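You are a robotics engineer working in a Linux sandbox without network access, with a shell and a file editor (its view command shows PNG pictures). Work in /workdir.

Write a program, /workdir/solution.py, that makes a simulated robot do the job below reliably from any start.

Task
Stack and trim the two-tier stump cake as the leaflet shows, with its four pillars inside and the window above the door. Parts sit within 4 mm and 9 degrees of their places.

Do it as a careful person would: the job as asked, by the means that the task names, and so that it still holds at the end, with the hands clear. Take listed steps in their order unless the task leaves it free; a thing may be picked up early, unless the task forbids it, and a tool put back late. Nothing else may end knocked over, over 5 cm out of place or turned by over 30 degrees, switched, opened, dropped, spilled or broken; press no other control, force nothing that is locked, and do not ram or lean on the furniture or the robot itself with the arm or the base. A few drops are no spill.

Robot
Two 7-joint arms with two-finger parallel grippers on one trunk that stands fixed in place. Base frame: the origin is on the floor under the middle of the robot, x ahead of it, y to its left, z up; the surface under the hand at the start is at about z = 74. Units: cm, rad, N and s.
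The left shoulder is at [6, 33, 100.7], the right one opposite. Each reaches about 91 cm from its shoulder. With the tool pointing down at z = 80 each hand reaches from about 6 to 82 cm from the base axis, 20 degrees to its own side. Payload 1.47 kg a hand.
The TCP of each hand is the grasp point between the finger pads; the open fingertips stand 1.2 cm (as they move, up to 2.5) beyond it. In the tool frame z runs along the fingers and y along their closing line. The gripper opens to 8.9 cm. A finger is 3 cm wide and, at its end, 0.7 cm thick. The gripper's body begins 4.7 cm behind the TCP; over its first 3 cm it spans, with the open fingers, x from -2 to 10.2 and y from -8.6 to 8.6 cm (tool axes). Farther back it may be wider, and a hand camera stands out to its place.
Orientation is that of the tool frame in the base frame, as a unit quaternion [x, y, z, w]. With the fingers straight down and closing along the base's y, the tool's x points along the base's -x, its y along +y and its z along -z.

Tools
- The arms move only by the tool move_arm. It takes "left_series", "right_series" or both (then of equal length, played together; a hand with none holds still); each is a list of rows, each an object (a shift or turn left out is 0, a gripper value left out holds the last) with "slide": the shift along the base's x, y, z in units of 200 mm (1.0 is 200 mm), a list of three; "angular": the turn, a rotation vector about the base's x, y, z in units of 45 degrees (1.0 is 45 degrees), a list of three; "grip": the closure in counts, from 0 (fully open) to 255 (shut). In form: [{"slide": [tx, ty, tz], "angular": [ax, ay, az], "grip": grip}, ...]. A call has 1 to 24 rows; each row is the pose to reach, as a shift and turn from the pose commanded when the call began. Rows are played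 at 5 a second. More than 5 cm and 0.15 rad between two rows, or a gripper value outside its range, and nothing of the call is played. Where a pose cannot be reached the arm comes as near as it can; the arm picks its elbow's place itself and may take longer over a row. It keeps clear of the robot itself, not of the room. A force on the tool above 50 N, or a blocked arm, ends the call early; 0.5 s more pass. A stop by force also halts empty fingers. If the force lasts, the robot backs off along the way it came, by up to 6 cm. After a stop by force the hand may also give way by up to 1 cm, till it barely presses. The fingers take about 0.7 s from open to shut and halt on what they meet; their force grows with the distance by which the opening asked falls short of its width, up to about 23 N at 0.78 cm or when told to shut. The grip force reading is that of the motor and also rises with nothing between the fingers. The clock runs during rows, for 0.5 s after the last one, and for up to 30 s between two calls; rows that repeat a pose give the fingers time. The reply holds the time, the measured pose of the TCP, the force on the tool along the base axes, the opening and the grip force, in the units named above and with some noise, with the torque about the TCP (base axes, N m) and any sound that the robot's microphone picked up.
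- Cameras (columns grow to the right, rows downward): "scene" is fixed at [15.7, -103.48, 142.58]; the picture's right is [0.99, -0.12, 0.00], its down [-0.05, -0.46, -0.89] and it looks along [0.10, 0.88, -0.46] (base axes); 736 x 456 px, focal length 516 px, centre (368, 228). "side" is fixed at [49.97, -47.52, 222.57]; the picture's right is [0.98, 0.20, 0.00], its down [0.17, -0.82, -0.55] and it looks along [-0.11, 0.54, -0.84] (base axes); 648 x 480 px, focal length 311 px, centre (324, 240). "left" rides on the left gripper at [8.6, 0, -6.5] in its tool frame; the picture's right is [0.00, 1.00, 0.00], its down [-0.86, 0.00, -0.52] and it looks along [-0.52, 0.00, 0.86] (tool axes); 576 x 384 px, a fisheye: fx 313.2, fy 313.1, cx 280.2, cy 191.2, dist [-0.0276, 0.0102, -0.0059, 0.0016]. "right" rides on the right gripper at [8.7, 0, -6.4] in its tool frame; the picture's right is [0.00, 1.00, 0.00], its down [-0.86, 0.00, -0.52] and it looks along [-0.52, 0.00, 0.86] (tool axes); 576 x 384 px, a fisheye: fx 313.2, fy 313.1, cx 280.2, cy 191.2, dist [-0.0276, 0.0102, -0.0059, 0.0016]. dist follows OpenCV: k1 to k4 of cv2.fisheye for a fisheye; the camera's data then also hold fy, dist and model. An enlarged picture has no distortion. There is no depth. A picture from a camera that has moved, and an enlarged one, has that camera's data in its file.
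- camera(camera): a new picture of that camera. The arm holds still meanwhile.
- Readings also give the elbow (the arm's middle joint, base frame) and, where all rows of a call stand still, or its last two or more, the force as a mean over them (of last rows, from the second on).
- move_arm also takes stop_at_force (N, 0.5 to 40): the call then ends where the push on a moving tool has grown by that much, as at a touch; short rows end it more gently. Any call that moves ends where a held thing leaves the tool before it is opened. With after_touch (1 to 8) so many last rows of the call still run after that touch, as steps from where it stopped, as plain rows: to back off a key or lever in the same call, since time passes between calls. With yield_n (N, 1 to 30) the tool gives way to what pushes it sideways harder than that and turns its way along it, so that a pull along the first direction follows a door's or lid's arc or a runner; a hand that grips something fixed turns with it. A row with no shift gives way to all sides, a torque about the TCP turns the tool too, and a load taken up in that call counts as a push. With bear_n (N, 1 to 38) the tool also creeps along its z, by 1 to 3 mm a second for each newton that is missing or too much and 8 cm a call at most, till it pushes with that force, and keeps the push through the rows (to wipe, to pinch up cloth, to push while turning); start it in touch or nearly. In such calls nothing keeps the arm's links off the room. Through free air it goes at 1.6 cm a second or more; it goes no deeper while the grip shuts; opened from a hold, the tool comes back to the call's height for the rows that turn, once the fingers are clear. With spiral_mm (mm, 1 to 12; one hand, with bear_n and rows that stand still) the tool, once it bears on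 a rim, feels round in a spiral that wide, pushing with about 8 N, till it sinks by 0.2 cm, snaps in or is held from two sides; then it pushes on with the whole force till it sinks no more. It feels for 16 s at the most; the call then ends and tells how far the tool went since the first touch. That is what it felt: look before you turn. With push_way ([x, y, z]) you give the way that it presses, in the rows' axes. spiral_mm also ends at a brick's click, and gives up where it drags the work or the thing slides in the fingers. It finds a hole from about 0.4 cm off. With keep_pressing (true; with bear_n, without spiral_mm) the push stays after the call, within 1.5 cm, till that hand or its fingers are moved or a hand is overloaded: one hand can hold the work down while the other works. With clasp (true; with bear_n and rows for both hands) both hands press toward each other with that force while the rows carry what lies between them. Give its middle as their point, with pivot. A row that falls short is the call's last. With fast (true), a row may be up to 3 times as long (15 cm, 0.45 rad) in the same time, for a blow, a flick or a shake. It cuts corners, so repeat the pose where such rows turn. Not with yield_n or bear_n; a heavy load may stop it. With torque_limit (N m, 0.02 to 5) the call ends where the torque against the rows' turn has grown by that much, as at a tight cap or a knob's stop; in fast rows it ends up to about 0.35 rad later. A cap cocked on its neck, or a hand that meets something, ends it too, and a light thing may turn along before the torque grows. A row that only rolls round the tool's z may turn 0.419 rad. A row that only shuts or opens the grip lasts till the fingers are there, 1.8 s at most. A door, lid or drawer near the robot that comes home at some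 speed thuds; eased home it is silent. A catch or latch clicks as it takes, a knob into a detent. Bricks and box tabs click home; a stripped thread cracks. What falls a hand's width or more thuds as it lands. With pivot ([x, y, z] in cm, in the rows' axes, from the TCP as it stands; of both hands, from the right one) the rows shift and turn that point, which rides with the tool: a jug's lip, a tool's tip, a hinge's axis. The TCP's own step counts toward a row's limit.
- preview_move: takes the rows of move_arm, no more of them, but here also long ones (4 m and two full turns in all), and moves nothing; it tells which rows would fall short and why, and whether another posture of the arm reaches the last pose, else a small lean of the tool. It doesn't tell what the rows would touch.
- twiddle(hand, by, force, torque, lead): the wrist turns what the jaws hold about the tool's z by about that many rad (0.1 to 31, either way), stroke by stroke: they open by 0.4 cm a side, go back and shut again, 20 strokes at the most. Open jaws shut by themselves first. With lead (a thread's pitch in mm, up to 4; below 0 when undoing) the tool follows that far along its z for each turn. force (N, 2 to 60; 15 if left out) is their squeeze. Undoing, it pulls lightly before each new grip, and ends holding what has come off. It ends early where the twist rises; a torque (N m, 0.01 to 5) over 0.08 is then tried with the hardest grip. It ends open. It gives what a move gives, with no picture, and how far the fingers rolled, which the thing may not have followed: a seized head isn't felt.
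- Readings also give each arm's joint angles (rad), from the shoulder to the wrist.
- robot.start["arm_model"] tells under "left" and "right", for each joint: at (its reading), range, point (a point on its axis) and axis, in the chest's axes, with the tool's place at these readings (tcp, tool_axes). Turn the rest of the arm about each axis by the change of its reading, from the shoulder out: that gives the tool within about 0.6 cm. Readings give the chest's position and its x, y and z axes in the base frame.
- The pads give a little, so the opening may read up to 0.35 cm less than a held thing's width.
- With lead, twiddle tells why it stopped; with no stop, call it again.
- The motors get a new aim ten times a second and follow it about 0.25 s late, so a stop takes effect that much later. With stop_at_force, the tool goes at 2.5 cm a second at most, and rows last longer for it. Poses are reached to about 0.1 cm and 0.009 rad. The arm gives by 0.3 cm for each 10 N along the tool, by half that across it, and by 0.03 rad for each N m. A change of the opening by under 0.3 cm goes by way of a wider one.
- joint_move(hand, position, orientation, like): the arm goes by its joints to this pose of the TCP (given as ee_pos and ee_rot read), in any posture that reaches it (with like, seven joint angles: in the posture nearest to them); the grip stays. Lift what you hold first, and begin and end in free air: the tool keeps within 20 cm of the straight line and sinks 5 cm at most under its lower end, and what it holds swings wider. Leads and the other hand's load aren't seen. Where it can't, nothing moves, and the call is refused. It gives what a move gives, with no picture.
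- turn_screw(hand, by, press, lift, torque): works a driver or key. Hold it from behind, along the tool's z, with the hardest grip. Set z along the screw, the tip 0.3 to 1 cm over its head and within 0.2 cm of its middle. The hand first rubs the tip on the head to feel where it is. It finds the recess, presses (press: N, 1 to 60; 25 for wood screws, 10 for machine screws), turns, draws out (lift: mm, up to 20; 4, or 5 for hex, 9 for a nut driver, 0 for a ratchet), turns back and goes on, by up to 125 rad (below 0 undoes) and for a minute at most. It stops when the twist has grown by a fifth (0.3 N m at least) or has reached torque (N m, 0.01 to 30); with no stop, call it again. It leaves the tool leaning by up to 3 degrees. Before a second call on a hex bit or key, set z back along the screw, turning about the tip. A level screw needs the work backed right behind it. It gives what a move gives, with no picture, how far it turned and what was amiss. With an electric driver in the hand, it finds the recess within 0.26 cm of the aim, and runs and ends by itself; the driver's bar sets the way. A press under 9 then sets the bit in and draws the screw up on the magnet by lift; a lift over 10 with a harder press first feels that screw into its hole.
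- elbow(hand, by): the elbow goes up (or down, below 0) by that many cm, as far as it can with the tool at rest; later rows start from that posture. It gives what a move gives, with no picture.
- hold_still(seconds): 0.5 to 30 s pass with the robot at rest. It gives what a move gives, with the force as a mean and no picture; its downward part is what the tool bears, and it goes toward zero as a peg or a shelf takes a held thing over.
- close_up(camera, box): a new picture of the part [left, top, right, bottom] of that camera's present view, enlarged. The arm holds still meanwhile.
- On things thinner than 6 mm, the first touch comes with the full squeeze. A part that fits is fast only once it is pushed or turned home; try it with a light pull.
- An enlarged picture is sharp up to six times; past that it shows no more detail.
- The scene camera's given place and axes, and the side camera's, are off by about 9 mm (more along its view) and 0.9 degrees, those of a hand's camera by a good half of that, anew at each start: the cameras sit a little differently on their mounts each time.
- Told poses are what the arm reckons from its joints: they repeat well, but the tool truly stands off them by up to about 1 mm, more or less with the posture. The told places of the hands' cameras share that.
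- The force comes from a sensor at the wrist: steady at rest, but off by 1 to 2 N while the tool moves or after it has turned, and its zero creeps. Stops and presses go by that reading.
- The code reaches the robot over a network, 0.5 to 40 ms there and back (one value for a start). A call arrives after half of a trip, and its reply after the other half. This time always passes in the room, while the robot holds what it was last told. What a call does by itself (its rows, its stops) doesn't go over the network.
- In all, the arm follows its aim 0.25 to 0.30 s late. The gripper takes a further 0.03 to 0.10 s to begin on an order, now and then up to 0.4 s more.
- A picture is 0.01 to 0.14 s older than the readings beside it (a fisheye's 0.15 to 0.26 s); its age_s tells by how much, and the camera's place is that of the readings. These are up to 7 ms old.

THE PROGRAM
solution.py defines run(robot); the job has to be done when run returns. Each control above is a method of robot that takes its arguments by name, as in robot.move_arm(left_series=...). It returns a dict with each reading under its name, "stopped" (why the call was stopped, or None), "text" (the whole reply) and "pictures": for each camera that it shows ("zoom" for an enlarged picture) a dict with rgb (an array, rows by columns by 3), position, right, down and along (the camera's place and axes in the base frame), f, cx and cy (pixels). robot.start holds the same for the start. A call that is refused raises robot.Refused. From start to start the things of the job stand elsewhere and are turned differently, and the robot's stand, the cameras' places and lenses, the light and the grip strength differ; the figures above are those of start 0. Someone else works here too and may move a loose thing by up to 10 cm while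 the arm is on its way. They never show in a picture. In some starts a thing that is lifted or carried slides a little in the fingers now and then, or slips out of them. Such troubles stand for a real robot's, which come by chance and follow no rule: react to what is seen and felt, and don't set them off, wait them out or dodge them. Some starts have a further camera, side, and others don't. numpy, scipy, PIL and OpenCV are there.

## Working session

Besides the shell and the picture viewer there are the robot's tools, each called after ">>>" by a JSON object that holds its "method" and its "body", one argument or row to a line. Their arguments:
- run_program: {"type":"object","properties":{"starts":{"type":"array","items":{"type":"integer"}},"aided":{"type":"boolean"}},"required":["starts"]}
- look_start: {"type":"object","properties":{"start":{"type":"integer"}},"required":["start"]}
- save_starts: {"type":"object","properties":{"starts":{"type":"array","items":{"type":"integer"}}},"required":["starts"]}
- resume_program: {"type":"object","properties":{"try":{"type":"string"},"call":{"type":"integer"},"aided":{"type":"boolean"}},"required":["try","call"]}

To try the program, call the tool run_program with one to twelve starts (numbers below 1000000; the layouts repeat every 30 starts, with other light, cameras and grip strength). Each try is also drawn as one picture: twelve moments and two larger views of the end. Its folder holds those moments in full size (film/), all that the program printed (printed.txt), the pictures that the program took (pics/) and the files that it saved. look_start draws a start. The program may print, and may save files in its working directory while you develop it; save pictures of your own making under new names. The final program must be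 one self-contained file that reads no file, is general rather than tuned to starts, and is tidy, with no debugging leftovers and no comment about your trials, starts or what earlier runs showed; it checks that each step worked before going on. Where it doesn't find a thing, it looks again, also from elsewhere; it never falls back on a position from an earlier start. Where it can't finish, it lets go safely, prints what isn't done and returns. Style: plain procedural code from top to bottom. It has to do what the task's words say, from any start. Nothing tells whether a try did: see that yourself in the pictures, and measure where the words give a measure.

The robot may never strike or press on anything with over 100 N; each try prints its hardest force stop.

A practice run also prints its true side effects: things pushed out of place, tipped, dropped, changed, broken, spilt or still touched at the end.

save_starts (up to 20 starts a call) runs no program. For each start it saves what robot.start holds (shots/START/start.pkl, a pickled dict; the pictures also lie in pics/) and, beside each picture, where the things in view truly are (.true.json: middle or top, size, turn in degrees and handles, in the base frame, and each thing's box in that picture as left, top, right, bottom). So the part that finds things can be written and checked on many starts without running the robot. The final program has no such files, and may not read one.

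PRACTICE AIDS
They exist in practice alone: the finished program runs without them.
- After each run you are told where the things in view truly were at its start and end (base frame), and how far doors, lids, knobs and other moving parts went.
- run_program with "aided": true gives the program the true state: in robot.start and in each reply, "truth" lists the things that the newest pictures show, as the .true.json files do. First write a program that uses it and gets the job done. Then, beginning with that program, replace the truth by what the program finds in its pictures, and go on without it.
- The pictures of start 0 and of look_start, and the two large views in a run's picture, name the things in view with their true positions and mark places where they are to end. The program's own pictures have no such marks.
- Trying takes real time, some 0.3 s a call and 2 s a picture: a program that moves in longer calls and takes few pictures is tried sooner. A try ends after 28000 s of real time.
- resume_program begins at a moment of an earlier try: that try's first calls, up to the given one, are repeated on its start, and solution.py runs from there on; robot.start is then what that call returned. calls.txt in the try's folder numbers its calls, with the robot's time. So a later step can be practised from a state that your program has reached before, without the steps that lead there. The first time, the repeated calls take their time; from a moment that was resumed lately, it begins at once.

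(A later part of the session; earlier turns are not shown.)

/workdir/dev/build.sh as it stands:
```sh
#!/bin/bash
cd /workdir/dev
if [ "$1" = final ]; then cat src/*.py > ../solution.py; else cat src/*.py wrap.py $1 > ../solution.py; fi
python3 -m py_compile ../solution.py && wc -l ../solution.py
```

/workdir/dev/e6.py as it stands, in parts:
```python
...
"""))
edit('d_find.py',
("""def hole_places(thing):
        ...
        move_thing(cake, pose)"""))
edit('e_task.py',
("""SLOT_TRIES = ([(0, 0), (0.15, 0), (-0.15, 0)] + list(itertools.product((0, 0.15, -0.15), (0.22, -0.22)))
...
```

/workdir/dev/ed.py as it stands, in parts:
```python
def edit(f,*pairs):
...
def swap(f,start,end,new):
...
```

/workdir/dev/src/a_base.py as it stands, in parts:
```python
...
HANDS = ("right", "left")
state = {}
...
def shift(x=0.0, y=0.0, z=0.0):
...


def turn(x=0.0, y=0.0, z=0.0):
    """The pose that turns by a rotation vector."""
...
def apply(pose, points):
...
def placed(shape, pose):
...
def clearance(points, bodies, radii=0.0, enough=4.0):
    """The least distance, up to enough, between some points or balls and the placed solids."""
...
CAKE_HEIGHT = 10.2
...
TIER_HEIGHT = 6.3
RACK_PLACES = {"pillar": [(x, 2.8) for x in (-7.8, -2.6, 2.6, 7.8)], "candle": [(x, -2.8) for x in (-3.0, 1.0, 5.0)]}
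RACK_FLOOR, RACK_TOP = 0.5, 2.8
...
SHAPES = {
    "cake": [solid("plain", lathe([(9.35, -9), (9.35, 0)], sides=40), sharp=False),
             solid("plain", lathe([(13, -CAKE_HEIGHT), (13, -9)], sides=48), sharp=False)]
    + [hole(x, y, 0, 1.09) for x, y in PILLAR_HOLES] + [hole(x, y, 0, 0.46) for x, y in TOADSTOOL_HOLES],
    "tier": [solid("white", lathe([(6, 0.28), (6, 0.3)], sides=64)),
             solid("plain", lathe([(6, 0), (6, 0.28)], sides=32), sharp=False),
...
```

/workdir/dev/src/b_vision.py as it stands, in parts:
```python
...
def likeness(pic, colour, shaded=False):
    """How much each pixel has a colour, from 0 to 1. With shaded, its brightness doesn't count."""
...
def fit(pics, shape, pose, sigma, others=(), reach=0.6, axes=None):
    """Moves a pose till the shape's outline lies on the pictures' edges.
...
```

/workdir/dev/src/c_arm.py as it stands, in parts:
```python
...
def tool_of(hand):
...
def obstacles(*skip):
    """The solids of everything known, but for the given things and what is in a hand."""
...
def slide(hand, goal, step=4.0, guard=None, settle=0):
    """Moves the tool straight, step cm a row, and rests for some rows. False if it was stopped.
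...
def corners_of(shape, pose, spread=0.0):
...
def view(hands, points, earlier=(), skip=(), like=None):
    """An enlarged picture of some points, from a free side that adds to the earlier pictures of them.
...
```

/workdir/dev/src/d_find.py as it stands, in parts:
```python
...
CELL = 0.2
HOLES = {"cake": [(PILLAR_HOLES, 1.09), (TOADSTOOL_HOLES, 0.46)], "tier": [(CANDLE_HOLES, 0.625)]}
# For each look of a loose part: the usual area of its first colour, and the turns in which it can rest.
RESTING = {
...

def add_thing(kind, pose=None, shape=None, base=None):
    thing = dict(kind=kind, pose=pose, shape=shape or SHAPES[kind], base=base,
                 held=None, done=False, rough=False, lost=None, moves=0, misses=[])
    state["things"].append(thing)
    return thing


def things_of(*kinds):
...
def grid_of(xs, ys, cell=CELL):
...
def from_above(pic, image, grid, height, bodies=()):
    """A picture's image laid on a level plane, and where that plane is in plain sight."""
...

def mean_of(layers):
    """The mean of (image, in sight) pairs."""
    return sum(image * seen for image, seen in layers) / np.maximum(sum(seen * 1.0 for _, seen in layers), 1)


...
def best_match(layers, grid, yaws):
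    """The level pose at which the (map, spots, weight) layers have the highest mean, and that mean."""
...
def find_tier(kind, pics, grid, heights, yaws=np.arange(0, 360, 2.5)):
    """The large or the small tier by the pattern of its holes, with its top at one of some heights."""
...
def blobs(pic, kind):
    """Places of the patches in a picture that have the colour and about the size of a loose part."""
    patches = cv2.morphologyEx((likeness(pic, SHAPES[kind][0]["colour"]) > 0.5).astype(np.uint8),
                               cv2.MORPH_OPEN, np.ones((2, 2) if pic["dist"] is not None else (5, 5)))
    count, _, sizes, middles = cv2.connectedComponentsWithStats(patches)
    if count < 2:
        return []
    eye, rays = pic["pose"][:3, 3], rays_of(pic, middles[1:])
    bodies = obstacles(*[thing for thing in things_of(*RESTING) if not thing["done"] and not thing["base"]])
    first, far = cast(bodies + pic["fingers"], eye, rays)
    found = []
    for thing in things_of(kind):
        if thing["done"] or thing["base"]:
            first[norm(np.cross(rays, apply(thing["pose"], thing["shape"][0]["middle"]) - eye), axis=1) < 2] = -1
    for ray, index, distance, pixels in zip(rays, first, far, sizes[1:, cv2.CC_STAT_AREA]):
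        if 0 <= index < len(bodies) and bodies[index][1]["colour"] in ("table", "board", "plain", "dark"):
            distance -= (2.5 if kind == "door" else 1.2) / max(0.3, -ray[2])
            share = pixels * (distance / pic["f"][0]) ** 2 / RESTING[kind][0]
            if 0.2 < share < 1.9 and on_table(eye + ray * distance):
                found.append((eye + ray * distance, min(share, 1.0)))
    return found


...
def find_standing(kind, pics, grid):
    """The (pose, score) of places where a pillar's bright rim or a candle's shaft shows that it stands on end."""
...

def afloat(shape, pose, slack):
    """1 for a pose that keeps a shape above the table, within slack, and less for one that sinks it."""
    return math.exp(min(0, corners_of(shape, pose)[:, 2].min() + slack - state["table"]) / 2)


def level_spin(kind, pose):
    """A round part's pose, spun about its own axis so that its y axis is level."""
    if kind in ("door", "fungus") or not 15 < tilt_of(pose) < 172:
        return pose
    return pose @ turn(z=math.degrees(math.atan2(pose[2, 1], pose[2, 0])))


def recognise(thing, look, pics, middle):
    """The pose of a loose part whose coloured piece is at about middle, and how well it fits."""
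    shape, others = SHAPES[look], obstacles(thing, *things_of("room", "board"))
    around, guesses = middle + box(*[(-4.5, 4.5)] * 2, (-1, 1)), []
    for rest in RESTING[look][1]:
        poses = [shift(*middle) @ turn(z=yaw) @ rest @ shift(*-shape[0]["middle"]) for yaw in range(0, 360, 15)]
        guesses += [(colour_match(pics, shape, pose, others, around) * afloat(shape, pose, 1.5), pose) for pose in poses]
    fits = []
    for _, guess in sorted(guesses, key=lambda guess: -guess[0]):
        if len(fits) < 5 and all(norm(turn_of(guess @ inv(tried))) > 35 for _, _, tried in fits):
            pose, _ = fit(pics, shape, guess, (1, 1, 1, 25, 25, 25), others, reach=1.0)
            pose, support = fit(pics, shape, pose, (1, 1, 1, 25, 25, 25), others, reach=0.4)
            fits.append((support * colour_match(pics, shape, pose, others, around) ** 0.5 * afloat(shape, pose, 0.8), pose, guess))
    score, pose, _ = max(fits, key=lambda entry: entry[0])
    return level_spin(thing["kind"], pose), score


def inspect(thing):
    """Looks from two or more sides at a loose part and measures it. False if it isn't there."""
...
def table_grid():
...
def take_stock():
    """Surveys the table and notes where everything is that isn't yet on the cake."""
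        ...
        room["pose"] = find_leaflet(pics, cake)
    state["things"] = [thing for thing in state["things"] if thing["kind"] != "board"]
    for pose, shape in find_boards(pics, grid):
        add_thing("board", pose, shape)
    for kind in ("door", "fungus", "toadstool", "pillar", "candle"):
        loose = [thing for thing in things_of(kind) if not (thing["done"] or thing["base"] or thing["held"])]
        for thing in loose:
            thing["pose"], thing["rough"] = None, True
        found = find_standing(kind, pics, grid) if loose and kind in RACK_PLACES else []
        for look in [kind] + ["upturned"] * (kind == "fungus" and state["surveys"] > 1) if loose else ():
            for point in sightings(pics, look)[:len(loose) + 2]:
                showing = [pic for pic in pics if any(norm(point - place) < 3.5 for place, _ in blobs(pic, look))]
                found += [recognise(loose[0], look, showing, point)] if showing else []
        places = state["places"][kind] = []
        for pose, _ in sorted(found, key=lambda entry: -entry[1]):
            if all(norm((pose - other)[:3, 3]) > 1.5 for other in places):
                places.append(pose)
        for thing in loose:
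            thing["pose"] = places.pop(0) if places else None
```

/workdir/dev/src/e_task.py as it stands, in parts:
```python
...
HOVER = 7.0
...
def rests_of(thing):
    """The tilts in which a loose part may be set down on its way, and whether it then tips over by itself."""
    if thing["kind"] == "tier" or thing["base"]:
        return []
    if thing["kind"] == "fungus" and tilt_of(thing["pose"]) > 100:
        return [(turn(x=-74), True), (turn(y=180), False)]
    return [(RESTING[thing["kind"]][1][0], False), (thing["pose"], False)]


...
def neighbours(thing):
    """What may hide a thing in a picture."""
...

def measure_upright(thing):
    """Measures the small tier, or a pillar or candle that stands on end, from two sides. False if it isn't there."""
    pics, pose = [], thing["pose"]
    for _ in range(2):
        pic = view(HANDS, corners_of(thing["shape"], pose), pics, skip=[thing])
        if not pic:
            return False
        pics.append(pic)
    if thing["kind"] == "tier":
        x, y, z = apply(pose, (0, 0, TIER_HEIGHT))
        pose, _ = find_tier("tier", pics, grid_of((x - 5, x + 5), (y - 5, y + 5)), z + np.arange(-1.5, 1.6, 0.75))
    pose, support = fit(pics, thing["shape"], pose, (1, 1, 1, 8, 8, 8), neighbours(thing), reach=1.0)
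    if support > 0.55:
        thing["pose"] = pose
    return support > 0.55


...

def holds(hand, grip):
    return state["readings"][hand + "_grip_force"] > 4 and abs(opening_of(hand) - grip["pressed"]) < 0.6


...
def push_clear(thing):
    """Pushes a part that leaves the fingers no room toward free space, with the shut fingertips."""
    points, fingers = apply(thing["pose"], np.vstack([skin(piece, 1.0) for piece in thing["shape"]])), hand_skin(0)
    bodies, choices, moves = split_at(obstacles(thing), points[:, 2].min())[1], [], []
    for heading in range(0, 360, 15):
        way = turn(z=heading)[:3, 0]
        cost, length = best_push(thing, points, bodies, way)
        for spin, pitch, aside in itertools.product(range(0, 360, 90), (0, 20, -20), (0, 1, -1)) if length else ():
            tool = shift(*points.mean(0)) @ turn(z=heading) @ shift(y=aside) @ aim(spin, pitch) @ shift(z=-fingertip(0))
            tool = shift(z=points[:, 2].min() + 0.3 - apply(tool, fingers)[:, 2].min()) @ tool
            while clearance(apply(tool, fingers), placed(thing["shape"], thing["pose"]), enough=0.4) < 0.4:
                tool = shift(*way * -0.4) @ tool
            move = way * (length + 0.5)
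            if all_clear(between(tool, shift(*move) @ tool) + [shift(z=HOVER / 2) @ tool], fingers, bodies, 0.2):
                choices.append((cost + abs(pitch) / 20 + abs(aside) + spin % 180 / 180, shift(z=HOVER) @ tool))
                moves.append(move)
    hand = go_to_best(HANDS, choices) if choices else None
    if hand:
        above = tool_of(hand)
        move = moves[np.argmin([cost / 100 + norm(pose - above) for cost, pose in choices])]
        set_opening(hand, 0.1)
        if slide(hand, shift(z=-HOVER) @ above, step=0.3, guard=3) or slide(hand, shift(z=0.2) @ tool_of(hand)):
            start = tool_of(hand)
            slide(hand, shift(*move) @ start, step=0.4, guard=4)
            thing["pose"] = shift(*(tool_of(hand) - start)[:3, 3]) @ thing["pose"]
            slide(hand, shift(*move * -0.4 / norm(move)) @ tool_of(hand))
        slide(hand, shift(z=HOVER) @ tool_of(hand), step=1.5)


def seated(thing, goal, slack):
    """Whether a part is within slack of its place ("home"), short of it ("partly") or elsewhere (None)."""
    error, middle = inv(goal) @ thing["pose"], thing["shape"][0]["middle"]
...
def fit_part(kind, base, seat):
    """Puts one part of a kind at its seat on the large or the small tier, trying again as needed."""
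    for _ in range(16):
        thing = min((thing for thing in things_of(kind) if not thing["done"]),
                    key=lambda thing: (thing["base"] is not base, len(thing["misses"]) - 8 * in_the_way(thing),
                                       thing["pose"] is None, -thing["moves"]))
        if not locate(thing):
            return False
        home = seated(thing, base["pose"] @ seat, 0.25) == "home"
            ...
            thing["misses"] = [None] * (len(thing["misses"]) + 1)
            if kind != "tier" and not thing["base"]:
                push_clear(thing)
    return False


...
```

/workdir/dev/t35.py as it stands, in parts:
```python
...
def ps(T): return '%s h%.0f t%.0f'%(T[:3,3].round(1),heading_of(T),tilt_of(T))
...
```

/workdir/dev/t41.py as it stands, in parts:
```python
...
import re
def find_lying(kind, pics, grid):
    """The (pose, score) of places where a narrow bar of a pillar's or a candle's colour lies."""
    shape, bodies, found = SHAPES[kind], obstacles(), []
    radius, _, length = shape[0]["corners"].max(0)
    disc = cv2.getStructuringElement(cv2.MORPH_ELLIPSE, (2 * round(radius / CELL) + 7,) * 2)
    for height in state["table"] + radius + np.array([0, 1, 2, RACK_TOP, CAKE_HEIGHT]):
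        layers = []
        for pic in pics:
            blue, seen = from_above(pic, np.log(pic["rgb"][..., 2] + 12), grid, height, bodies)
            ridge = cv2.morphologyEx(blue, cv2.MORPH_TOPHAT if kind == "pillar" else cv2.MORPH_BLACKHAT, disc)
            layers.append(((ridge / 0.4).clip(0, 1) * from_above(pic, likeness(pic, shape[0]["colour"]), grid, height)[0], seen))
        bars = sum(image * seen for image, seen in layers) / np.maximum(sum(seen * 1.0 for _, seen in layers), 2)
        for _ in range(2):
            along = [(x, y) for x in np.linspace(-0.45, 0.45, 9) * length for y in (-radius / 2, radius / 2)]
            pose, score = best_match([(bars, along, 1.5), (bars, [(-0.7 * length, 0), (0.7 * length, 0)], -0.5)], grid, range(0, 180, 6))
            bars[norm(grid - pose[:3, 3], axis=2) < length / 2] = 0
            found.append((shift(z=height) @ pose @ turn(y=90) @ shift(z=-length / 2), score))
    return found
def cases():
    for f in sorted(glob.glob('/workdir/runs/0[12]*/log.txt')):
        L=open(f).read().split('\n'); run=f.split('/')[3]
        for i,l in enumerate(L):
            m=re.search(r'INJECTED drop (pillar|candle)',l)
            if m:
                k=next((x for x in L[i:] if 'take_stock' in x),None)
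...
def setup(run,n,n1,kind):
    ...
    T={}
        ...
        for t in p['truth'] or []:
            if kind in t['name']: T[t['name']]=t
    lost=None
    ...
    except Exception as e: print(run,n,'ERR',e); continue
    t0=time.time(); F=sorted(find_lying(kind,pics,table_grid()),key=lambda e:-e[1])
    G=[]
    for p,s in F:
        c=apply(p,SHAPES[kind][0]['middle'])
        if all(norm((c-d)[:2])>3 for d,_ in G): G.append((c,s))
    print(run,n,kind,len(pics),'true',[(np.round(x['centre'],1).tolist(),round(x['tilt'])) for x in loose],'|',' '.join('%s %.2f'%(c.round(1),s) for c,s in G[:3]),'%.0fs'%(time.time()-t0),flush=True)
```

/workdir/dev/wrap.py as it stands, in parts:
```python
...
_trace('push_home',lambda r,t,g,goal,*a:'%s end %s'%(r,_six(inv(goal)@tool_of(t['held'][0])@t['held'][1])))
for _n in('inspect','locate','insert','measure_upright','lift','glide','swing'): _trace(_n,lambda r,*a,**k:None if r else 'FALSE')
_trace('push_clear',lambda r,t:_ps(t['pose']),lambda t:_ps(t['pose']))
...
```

```bash
cd /workdir/dev; python3 - <<'EOF'
s=open('t41.py').read()
a=s.index('def find_lying'); b=s.index('def cases')
s=s[:a]+'''def find_lying(kind, pics, grid):
    """The (pose, score) of places where a narrow bar of a pillar's or a candle's colour lies."""
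    shape, bodies, found = SHAPES[kind], obstacles(), []
    radius, _, length = shape[0]["corners"].max(0)
    disc = cv2.getStructuringElement(cv2.MORPH_ELLIPSE, (2 * round(radius / CELL) + 7,) * 2)
    along = list(itertools.product(np.linspace(-0.45, 0.45, 9) * length, (-radius / 2, radius / 2)))
    for height in state["table"] + radius + np.array([0, 1, 2, RACK_TOP, CAKE_HEIGHT]):
        layers = []
        for pic in pics:
            blue, seen = from_above(pic, np.log(pic["rgb"][..., 2] + 12), grid, height, bodies)
            ridge = cv2.morphologyEx(blue, cv2.MORPH_TOPHAT if kind == "pillar" else cv2.MORPH_BLACKHAT, disc)
            layers.append(((ridge / 0.4).clip(0, 1) * from_above(pic, likeness(pic, shape[0]["colour"]), grid, height)[0], seen))
        bars = mean_of(layers, 2)
        for _ in range(2):
            pose, score = best_match([(bars, along, 1.5), (bars, [(-0.7 * length, 0), (0.7 * length, 0)], -0.5)], grid, range(0, 180, 6))
            bars[norm(grid - pose[:3, 3], axis=2) < length / 2] = 0
            if score > 0.4:
                pose, support = fit(pics, shape, shift(z=height) @ pose @ turn(y=90) @ shift(z=-length / 2), (1, 1, 1, 15, 15, 1), bodies)
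                if clearance(apply(pose, [shape[0]["middle"]]), bodies) > 0:
                    found.append((level_spin(kind, pose), support * min(score, 1), support, score))
    return found
def mean_of(layers, least=1):
    return sum(image * seen for image, seen in layers) / np.maximum(sum(seen * 1.0 for _, seen in layers), least)
'''+s[b:]
s=s.replace("if kind in t['name']: T[t['name']]=t","if kind in t['name'] and 'rack' not in t['name'] and max(t['size'])<12: T[tuple(np.round(t['centre']))]=t")
s=s.replace("""    for p,s in F:""","""    F+=[(p,s,-1,-1) for p,s in find_standing(kind,pics,table_grid())]; F.sort(key=lambda e:-e[1])
    for p,s,a,b in F:""").replace("G.append((c,s))","G.append((c,(s,a,b)))")
s=s.replace("""' '.join('%s %.2f'%(c.round(1),s) for c,s in G[:3])""","""' '.join(('HIT %.1f'%d if (d:=min([norm(c-x['centre']) for x in loose]+[9]))<1.5 else '%s'%c.round(0))+' %.2f'%s[0]+(' (%.2f %.2f);'%s[1:] if s[1]>=0 else ' st;') for c,s in G[:3])""")
open('t41.py','w').write(s)
EOF
export OMP_NUM_THREADS=1; (python3 t41.py 0 > /tmp/a0 2>&1 &  python3 t41.py 1 > /tmp/a1 2>&1; wait); sort /tmp/a0 /tmp/a1 | sed 's/  */ /g; s/_start/_/; s/ true//'
```

```text
016_3 110 pillar 6 [([61.6, 23.7, 77.6], 90)] | HIT 0.1 0.80 (0.80 1.36); [65. 13. 81.] 0.37 st; [62. 19. 81.] 0.33 st; 5s
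016_5 105 pillar 6 [([59.4, 24.3, 78.6], 0)] | HIT 0.2 1.03 st; [ 86. -58. 85.] 0.39 (0.68 0.58); [78. 32. 90.] 0.35 st; 5s
016_6 106 pillar 6 [([57.3, 7.1, 79.8], 0)] | HIT 0.2 1.04 st; [ 78. -13. 85.] 0.21 (0.32 0.64); [ 75. -16. 77.] 0.19 (0.27 0.71); 5s
016_7 106 pillar 6 [([61.9, 16.9, 74.8], 90)] | HIT 0.2 0.53 (0.53 1.33); [68. 13. 77.] 0.26 (0.31 0.85); [61. 24. 84.] 0.16 (0.26 0.61); 5s
017_5 105 pillar 6 [([57.0, 21.4, 79.8], 0)] | HIT 0.3 0.82 st; [70. 5. 76.] 0.28 (0.31 0.92); [71. -3. 76.] 0.19 (0.39 0.47); 5s
017_5 1112 candle 6 [([54.0, 18.8, 87.9], 0)] | HIT 0.1 1.01 st; [51. 16. 85.] 0.12 (0.25 0.48); [56. 33. 85.] 0.07 (0.17 0.40); 4s
017_5 1186 candle 6 [([50.9, 30.9, 74.4], 90)] | [54. 11. 94.] 0.44 st; [52. 29. 78.] 0.38 st; 4s
017_5 1307 candle 6 [([52.3, 32.6, 74.4], 90)] | [51. 36. 78.] 0.40 st; [52. 33. 78.] 0.39 st; [56. -2. 75.] 0.16 (0.28 0.60); 5s
017_5 239 pillar 6 [([55.6, 18.0, 88.8], 0)] | HIT 0.6 0.37 st; [ 50. -72. 85.] 0.28 (0.55 0.52); [47. 32. 75.] 0.22 (0.40 0.55); 5s
017_7 114 pillar 6 [([54.3, 11.5, 88.8], 0)] | HIT 0.3 0.44 st; [ 87. -63. 85.] 0.30 (0.53 0.56); [68. 13. 77.] 0.25 (0.30 0.84); 5s
017_7 1645 candle 6 [([57.9, 26.6, 80.5], 0)] | HIT 0.2 0.92 st; [59. -7. 74.] 0.47 (0.76 0.62); [54. -9. 75.] 0.17 (0.29 0.61); 5s
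017_7 1724 candle 6 [([55.6, 18.9, 77.7], 0)] | HIT 0.3 0.77 st; [55. 7. 95.] 0.39 st; [ 30. -21. 78.] 0.34 st; 4s
017_7 1798 candle 6 [([56.7, 13.6, 78.9], 0)] | [51. 6. 95.] 0.39 st; HIT 0.7 0.38 st; [ 55. -10. 76.] 0.14 (0.26 0.52); 4s
017_7 869 pillar 6 [([50.1, 7.1, 85.0], 90), ([54.4, 8.9, 85.1], 91)] | HIT 0.2 0.62 (0.62 1.39); [69. -5. 76.] 0.25 (0.46 0.54); [69. 12. 76.] 0.23 (0.36 0.64); 4s
017_8 108 pillar 6 [([47.1, 19.7, 74.8], 90)] | HIT 0.1 0.46 (0.46 1.38); [47. 26. 75.] 0.41 (0.42 0.99); [75. 11. 77.] 0.34 (0.45 0.77); 5s
017_8 890 candle 6 [([65.5, 24.2, 80.5], 0)] | HIT 0.3 0.85 st; [67. 21. 77.] 0.21 (0.33 0.64); [62. -6. 75.] 0.20 (0.32 0.63); 5s
017_9 106 pillar 6 [([64.7, 29.3, 78.6], 0)] | HIT 0.3 0.96 st; [ 92. -28. 85.] 0.43 (0.65 0.65); [66. 39. 81.] 0.37 st; 5s
017_9 1073 candle 6 [([62.4, 29.4, 76.2], 59)] | [62. 31. 78.] 0.46 st; [58. 7. 95.] 0.40 st; [62. 28. 78.] 0.38 st; 5s
017_9 210 pillar 6 [([63.4, 25.4, 78.6], 0)] | HIT 0.2 0.68 st; [ 55. -71. 86.] 0.40 (0.67 0.59); [76. 2. 77.] 0.38 (0.42 0.91); 4s
017_9 917 candle 6 [([59.4, 43.5, 80.5], 0)] | HIT 0.6 1.01 st; [59. 37. 78.] 0.57 st; [62. -3. 75.] 0.13 (0.29 0.44); 4s
017_9 995 candle 6 [([65.9, 23.7, 75.1], 102)] | [58. 38. 85.] 0.53 st; [65. 22. 78.] 0.38 st; [64. 17. 88.] 0.33 st; 4s
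021_35 813 candle 8 [([59.5, 19.6, 78.9], 0)] | HIT 0.3 1.09 st; [56. -2. 75.] 0.10 (0.24 0.44); [58. 33. 84.] 0.09 (0.19 0.47); 6s
021_35 82 pillar 7 [([63.9, 38.4, 81.4], 0)] | HIT 0.4 0.69 st; [70. 24. 76.] 0.19 (0.28 0.68); [62. 35. 85.] 0.18 (0.23 0.80); 5s
021_35 898 candle 8 [([58.4, 33.1, 80.5], 0)] | HIT 0.3 1.10 st; [55. 13. 94.] 0.66 st; 5s
021_36 160 pillar 8 [([60.0, 1.4, 88.8], 0)] | HIT 0.3 0.83 st; [ 74. -18. 78.] 0.32 (0.43 0.74); [76. 3. 76.] 0.20 (0.26 0.76); 6s
021_36 248 pillar 8 [([55.9, 5.0, 88.8], 0)] | [ 74. -17. 76.] 0.23 (0.33 0.70); [75. 3. 76.] 0.20 (0.28 0.73); [ 77. -10. 85.] 0.18 (0.24 0.75); 6s
021_37 211 pillar 8 [([55.6, 9.4, 88.8], 0)] | HIT 0.2 0.88 st; [69. 12. 75.] 0.28 (0.46 0.60); [ 68. -14. 77.] 0.13 (0.21 0.61); 6s
021_37 615 candle 8 [([55.7, 28.6, 80.5], 0)] | HIT 0.4 1.10 st; [52. 4. 95.] 0.63 st; [54. -9. 75.] 0.15 (0.28 0.53); 6s
021_37 82 pillar 8 [([61.0, 36.3, 81.4], 0)] | HIT 0.3 0.61 st; [60. 22. 81.] 0.35 st; [75. 20. 86.] 0.27 (0.34 0.78); 6s
021_38 158 pillar 8 [([57.4, 25.8, 76.4], 111)] | HIT 0.1 0.48 (0.48 1.05); [74. -3. 78.] 0.22 (0.26 0.85); [66. 27. 85.] 0.11 (0.23 0.50); 6s
021_38 82 pillar 8 [([64.8, 23.4, 81.4], 0)] | HIT 0.2 1.05 st; [75. -8. 75.] 0.29 (0.41 0.72); [77. 2. 84.] 0.21 (0.30 0.69); 6s
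021_39 107 pillar 7 [([63.7, 29.1, 78.6], 0)] | HIT 0.1 1.00 st; [ 92. -28. 85.] 0.19 (0.30 0.65); [81. 20. 85.] 0.16 (0.20 0.76); 6s
021_47 264 pillar 8 [([61.6, 17.3, 78.6], 0)] | HIT 0.3 1.07 st; [ 56. -33. 76.] 0.20 (0.20 1.10); [67. 6. 85.] 0.17 (0.31 0.56); 6s
021_47 85 pillar 8 [([61.6, 22.7, 77.6], 90)] | HIT 0.2 0.63 (0.63 1.30); [65. 23. 81.] 0.41 st; [65. 32. 81.] 0.33 st; 6s
021_48 1130 candle 8 [([57.9, 24.7, 80.5], 0)] | HIT 0.2 1.24 st; [54. 5. 94.] 0.67 st; [30. -3. 78.] 0.38 st; 5s
021_48 177 pillar 8 [([60.8, 15.9, 75.9], 103), ([61.1, 23.6, 81.4], 19)] | HIT 0.2 0.51 (0.51 1.18); [63. 27. 81.] 0.36 st; [67. 7. 85.] 0.22 (0.34 0.64); 6s
021_48 83 pillar 7 [([62.5, 15.3, 75.7], 101)] | HIT 0.1 0.61 (0.61 1.27); [74. 20. 85.] 0.20 (0.25 0.78); [74. -1. 85.] 0.18 (0.23 0.79); 5s
021_49 1049 candle 7 [([59.6, 20.8, 74.4], 90)] | [61. 8. 94.] 0.81 st; [65. 5. 94.] 0.46 st; [60. 6. 94.] 0.44 st; 5s
021_49 107 pillar 8 [([71.9, 31.4, 81.4], 0)] | HIT 0.2 1.14 st; [75. 26. 81.] 0.51 st; [80. 17. 76.] 0.45 (0.45 0.98); 6s
021_49 731 candle 8 [([60.3, 12.7, 84.7], 90)] | [61. 15. 88.] 0.39 st; [66. -7. 75.] 0.13 (0.23 0.59); [69. 32. 77.] 0.08 (0.18 0.43); 6s
021_49 889 candle 8 [([60.8, 12.8, 84.6], 90), ([67.1, 19.9, 77.7], 0)] | HIT 0.1 1.17 st; [63. 15. 88.] 0.50 st; [60. 12. 88.] 0.41 st; 6s
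021_60 796 candle 8 [([60.3, 15.4, 78.9], 0)] | HIT 0.1 1.10 st; [54. 7. 88.] 0.54 st; [59. -7. 75.] 0.25 (0.31 0.81); 6s
021_60 82 pillar 8 [([53.4, 8.9, 85.0], 90)] | HIT 0.2 0.59 (0.59 1.35); [70. 28. 81.] 0.39 st; [69. 32. 81.] 0.33 st; 6s
021_60 882 candle 8 [([63.3, 17.5, 77.7], 0)] | HIT 0.3 1.20 st; [56. 3. 94.] 0.73 st; [55. 14. 84.] 0.41 st; 6s
021_63 81 pillar 8 [([61.9, 11.0, 77.6], 90)] | HIT 0.1 0.49 (0.49 1.36); [62. 19. 81.] 0.36 st; [77. 7. 85.] 0.27 (0.35 0.77); 6s
```

```bash
cd /workdir/dev; cat > t42.py <<'EOF'
from t41 import *
import t41
f0=t41.fit
def ff(pics,shape,pose,*a,**k):
    r=f0(pics,shape,pose,*a,**k); print('  ',ps(pose),'->',ps(r[0]),round(r[1],2)); return r
t41.fit=ff
for c in cases():
    if (c[0],c[1]) in (('021_start49',1049),('017_start5',1186)):
        pics,lost,loose=setup(*c); print(c,loose,state['table']); find_lying('candle',pics,table_grid())
EOF
python3 t42.py | cut -c1-200
```

```text
('017_start5', 1186, 1191, 'candle') [{'name': 'beeswax candle', 'centre': [50.9, 30.9, 74.4], 'size': [0.9, 0.9, 7.5], 'yaw': -145.0, 'tilt': 90, 'foot_top_z': [73.8, 75.1]}] 73.9505879186838
   [53.2 27.8 74.4] h126 t90 -> [53.  27.8 74.8] h-55 t96 0.42
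   [48.6 -1.6 74.4] h0 t90 -> [48.4 -1.4 74.4] h180 t94 0.45
   [53.4 28.  75.4] h126 t90 -> [53.1 27.5 75.6] h-55 t99 0.4
   [53.6 27.8 76.4] h126 t90 -> [53.1 27.5 75.6] h-55 t99 0.4
('021_start49', 1049, 1054, 'candle') [{'name': 'beeswax candle', 'centre': [59.6, 20.8, 74.4], 'size': [0.9, 0.9, 7.5], 'yaw': -114.0, 'tilt': 90, 'foot_top_z': [73.8, 75.1]}] 73.96828724364015
   [63.  19.1 74.4] h156 t90 -> [63.  19.2 74.4] h161 t89 0.5
   [62.2 -7.6 74.4] h18 t90 -> [62.  -6.9 74. ] h-166 t96 0.0
   [63.  18.5 75.4] h156 t90 -> [62.5 18.9 75.3] h159 t89 0.27
   [61.2 18.7 76.4] h156 t90 -> [61.6 18.7 76.4] h159 t89 0.22
   [61.5 18.2 77.2] h162 t90 -> [61.6 18.5 76.7] h162 t80 0.31
```

```bash
cd /workdir/dev; cat ed.py; cat > e7.py <<'EOF'
from ed import *
swap('d_find.py','# For each look of a loose part','def add_thing','''# For each look of a loose part: the turns in which it can rest, and the usual area of its first colour.
RESTING = {
    "door": [turn(x=angle) for angle in (0, -43, 112)] + [turn(y=angle) for angle in (-90, 90)],
    "fungus": [turn()],
    "upturned": [turn(y=180)],
    "toadstool": [turn(x=73), turn(), turn(x=160)],
    "candle": [turn(x=90)],
    "pillar": [turn(x=90)],
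}
AREAS = {"door": 14.0, "fungus": 5.5, "upturned": 4.0, "toadstool": 5.5}


''')
edit('d_find.py',
('''def mean_of(layers):
    """The mean of (image, in sight) pairs."""
    return sum(image * seen for image, seen in layers) / np.maximum(sum(seen * 1.0 for _, seen in layers), 1)''',
'''def mean_of(layers, least=1):
    """The mean of (image, in sight) pairs, counting at least so many of them."""
    return sum(image * seen for image, seen in layers) / np.maximum(sum(seen * 1.0 for _, seen in layers), least)'''),
('RESTING[kind][0]','AREAS[kind]'),('RESTING[look][1]','RESTING[look]'),
('def afloat(','''def find_lying(kind, pics, grid):
    """The (pose, score) of places where a narrow bar of a pillar's or a candle's colour shows that it lies."""
    shape, bodies, found = SHAPES[kind], obstacles(), []
    radius, _, length = shape[0]["corners"].max(0)
    disc = cv2.getStructuringElement(cv2.MORPH_ELLIPSE, (2 * round(radius / CELL) + 7,) * 2)
    along = list(itertools.product(np.linspace(-0.45, 0.45, 9) * length, (-radius / 2, radius / 2)))
    beyond = [(-0.7 * length, 0), (0.7 * length, 0)]
    for height in state["table"] + radius + np.array([0, 1, 2, RACK_TOP, CAKE_HEIGHT]):
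        layers = []
        for pic in pics:
            blue, seen = from_above(pic, np.log(pic["rgb"][..., 2] + 12), grid, height, bodies)
            ridge = cv2.morphologyEx(blue, cv2.MORPH_TOPHAT if kind == "pillar" else cv2.MORPH_BLACKHAT, disc)
            layers.append(((ridge / 0.4).clip(0, 1) * from_above(pic, likeness(pic, shape[0]["colour"]), grid, height)[0], seen))
        bars = mean_of(layers, 2)
        for _ in range(2):
            place, score = best_match([(bars, along, 1.5), (bars, beyond, -0.5)], grid, range(0, 180, 6))
            bars[norm(grid - place[:3, 3], axis=2) < length / 2] = 0
            pose = shift(z=height) @ place @ turn(y=90) @ shift(z=-length / 2)
            pose, support = fit(pics, shape, pose, (1, 1, 1, 15, 15, 1), bodies)
            if score * support ** 0.5 > 0.4 and clearance(apply(pose, [shape[0]["middle"]]), bodies) > 0:
                found.append((level_spin(kind, pose), score * support ** 0.5))
    return found


def afloat('''),
('''        found = find_standing(kind, pics, grid) if loose and kind in RACK_PLACES else []
        for look in [kind] + ["upturned"] * (kind == "fungus" and state["surveys"] > 1) if loose else ():
''','''        found = find_standing(kind, pics, grid) + find_lying(kind, pics, grid) if loose and kind in RACK_PLACES else []
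        for look in [kind] + ["upturned"] * (kind == "fungus" and state["surveys"] > 1) if loose and kind in AREAS else ():
'''),
('''            if all(norm((pose - other)[:3, 3]) > 1.5 for other in places):''',
'''            if all(norm(apply(pose - other, SHAPES[kind][0]["middle"])) > 1.5 for other in places):'''),
)
swap('e_task.py','def measure_upright','def holds','''def measure_anew(thing):
    """Measures the small tier, a pillar or a candle from two sides. False if it isn't there."""
    pics, pose = [], thing["pose"]
    for _ in range(2):
        pic = view(HANDS, corners_of(thing["shape"], pose), pics, skip=[thing])
        if not pic:
            return False
        pics.append(pic)
    if thing["kind"] == "tier":
        x, y, z = apply(pose, (0, 0, TIER_HEIGHT))
        pose, _ = find_tier("tier", pics, grid_of((x - 5, x + 5), (y - 5, y + 5)), z + np.arange(-1.5, 1.6, 0.75))
    pose, support = fit(pics, thing["shape"], pose, (1, 1, 1, 8, 8, 8), neighbours(thing), reach=1.0)
    twins = [body for other in things_of(thing["kind"]) if other is not thing and not other["rough"] and other["pose"] is not None
             for body in placed(other["shape"], other["pose"])]
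    if support < 0.55 or clearance(apply(pose, [thing["shape"][0]["middle"]]), twins) < 0:
        return False
    thing["pose"] = level_spin(thing["kind"], pose)
    return True


def locate(thing):
    """Makes sure of a part's pose, looking for it anew if need be. False if it can't be found."""
    kind = thing["kind"]
    for again in range(4):
        if again:
            take_stock()
        if thing["base"] and thing["base"]["pose"][2, 3] > 0:
            return True
        while not thing["base"] and thing["pose"] is not None:
            if inspect(thing) if kind in AREAS else measure_anew(thing):
                thing["rough"], thing["lost"] = False, None
                return True
            thing["pose"] = state["places"][kind].pop(0) if state["places"].get(kind) else None
    return False


''')
edit('e_task.py',('RESTING[thing["kind"]][1][0]','RESTING[thing["kind"]][0]'),
('''            if kind != "tier" and not thing["base"]:
                push_clear(thing)
''','''            if kind == "tier" or thing["base"] or not push_clear(thing):
                take_stock()
'''),
('''    """Pushes a part that leaves the fingers no room toward free space, with the shut fingertips."""''',
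'''    """Pushes a part that leaves the fingers no room toward free space, with the shut fingertips. False if it can't."""'''),
('''        slide(hand, shift(z=HOVER) @ tool_of(hand), step=1.5)


def seated''','''        slide(hand, shift(z=HOVER) @ tool_of(hand), step=1.5)
    return bool(hand)


def seated'''))
edit('d_find.py',('if kind in ("door", "fungus") or not 15','if kind in ("door", "fungus", "tier") or not 15'))
EOF
python3 e7.py; sed -i "s/'measure_upright'/'measure_anew'/" wrap.py; grep -n "def apply" -A4 src/a_base.py; grep -n "def obstacles" -A12 src/c_arm.py
```

```text
def edit(f,*pairs):
    f='/workdir/dev/'+('src/' if f[1]=='_' and f[0] in 'abcde' else '')+f; s=open(f).read()
    for a,b in pairs:
        assert s.count(a)==1,(f,s.count(a),a)
        s=s.replace(a,b)
    open(f,'w').write(s)
def swap(f,start,end,new):
    f='/workdir/dev/'+('src/' if f[1]=='_' and f[0] in 'abcde' else '')+f; s=open(f).read(); a=s.index(start); b=s.index(end,a+1) if end else len(s)
    open(f,'w').write(s[:a]+new+s[b:])
46:def apply(pose, points):
47-    return np.asarray(points, float) @ pose[:3, :3].T + pose[:3, 3]
48-
49-
50-def tilt_of(pose):
89:def obstacles(*skip):
90-    """The solids of everything known, but for the given things and what is in a hand."""
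91-    return [body for thing in state["things"] if thing["pose"] is not None and not thing["held"]
92-            and not any(thing is other for other in skip) for body in placed(thing["shape"], thing["pose"])]
93-
94-
95-def arm_clearance(hand, joints, bodies):
96-    """Least distance from the forearm and wrist, taken as rows of balls, to the solids."""
97-    tools, points, _ = forward(hand, np.atleast_2d(joints))
98-    balls = [points[:, 3] + (points[:, 5] - points[:, 3]) * k for k in (0, 0.25, 0.5, 0.75, 1)]
99-    balls += [points[:, 6]] + [tools[:, :3, 3] - back * tools[:, :3, 2] for back in (17, 21, 25)]
100-    return clearance(np.vstack(balls), bodies, np.repeat([6.5] * 4 + [7.0, 5.0, 4.5, 4.5, 4.5], len(tools)))
101-
```

```bash
cd /workdir/dev; ./build.sh; python3 -m pyflakes ../solution.py 2>/dev/null | head; sed -i 's/^def find_lying/def _old_find_lying/; s/^def mean_of/def _old_mean_of/; s/F=sorted(find_lying(kind,pics,table_grid())/F=sorted([e+(0,0) for e in find_lying(kind,pics,table_grid())]/' t41.py; OMP_NUM_THREADS=1 timeout 100 python3 t41.py 1 | sed 's/  */ /g' | cut -c1-150 | head -8
```

```text
1914 ../solution.py
016_start5 105 pillar 6 true [([59.4, 24.3, 78.6], 0)] | HIT 0.2 1.03 st; [ 86. -58. 85.] 0.48 (0.00 0.00); [70. 6. 77.] 0.46 (0.00 0.00); 5s
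016_start7 106 pillar 6 true [([61.9, 16.9, 74.8], 90)] | HIT 0.2 1.00 (0.00 0.00); [68. 13. 77.] 0.47 (0.00 0.00); 5s
017_start5 239 pillar 6 true [([55.6, 18.0, 88.8], 0)] | [71. 3. 78.] 0.44 (0.00 0.00); HIT 0.6 0.37 st; 5s
017_start5 1186 candle 6 true [([50.9, 30.9, 74.4], 90)] | HIT 0.1 0.53 (0.00 0.00); [54. 11. 94.] 0.44 st; 5s
017_start7 114 pillar 6 true [([54.3, 11.5, 88.8], 0)] | [68. 13. 77.] 0.46 (0.00 0.00); HIT 0.3 0.44 st; [ 87. -63. 85.] 0.41 (0.00 0.00); 5s
017_start7 1645 candle 6 true [([57.9, 26.6, 80.5], 0)] | HIT 0.2 0.92 st; [59. -7. 74.] 0.54 (0.00 0.00); 5s
017_start7 1798 candle 6 true [([56.7, 13.6, 78.9], 0)] | [51. 6. 95.] 0.39 st; HIT 0.7 0.38 st; 5s
017_start8 890 candle 6 true [([65.5, 24.2, 80.5], 0)] | HIT 0.3 0.85 st; 5s
```

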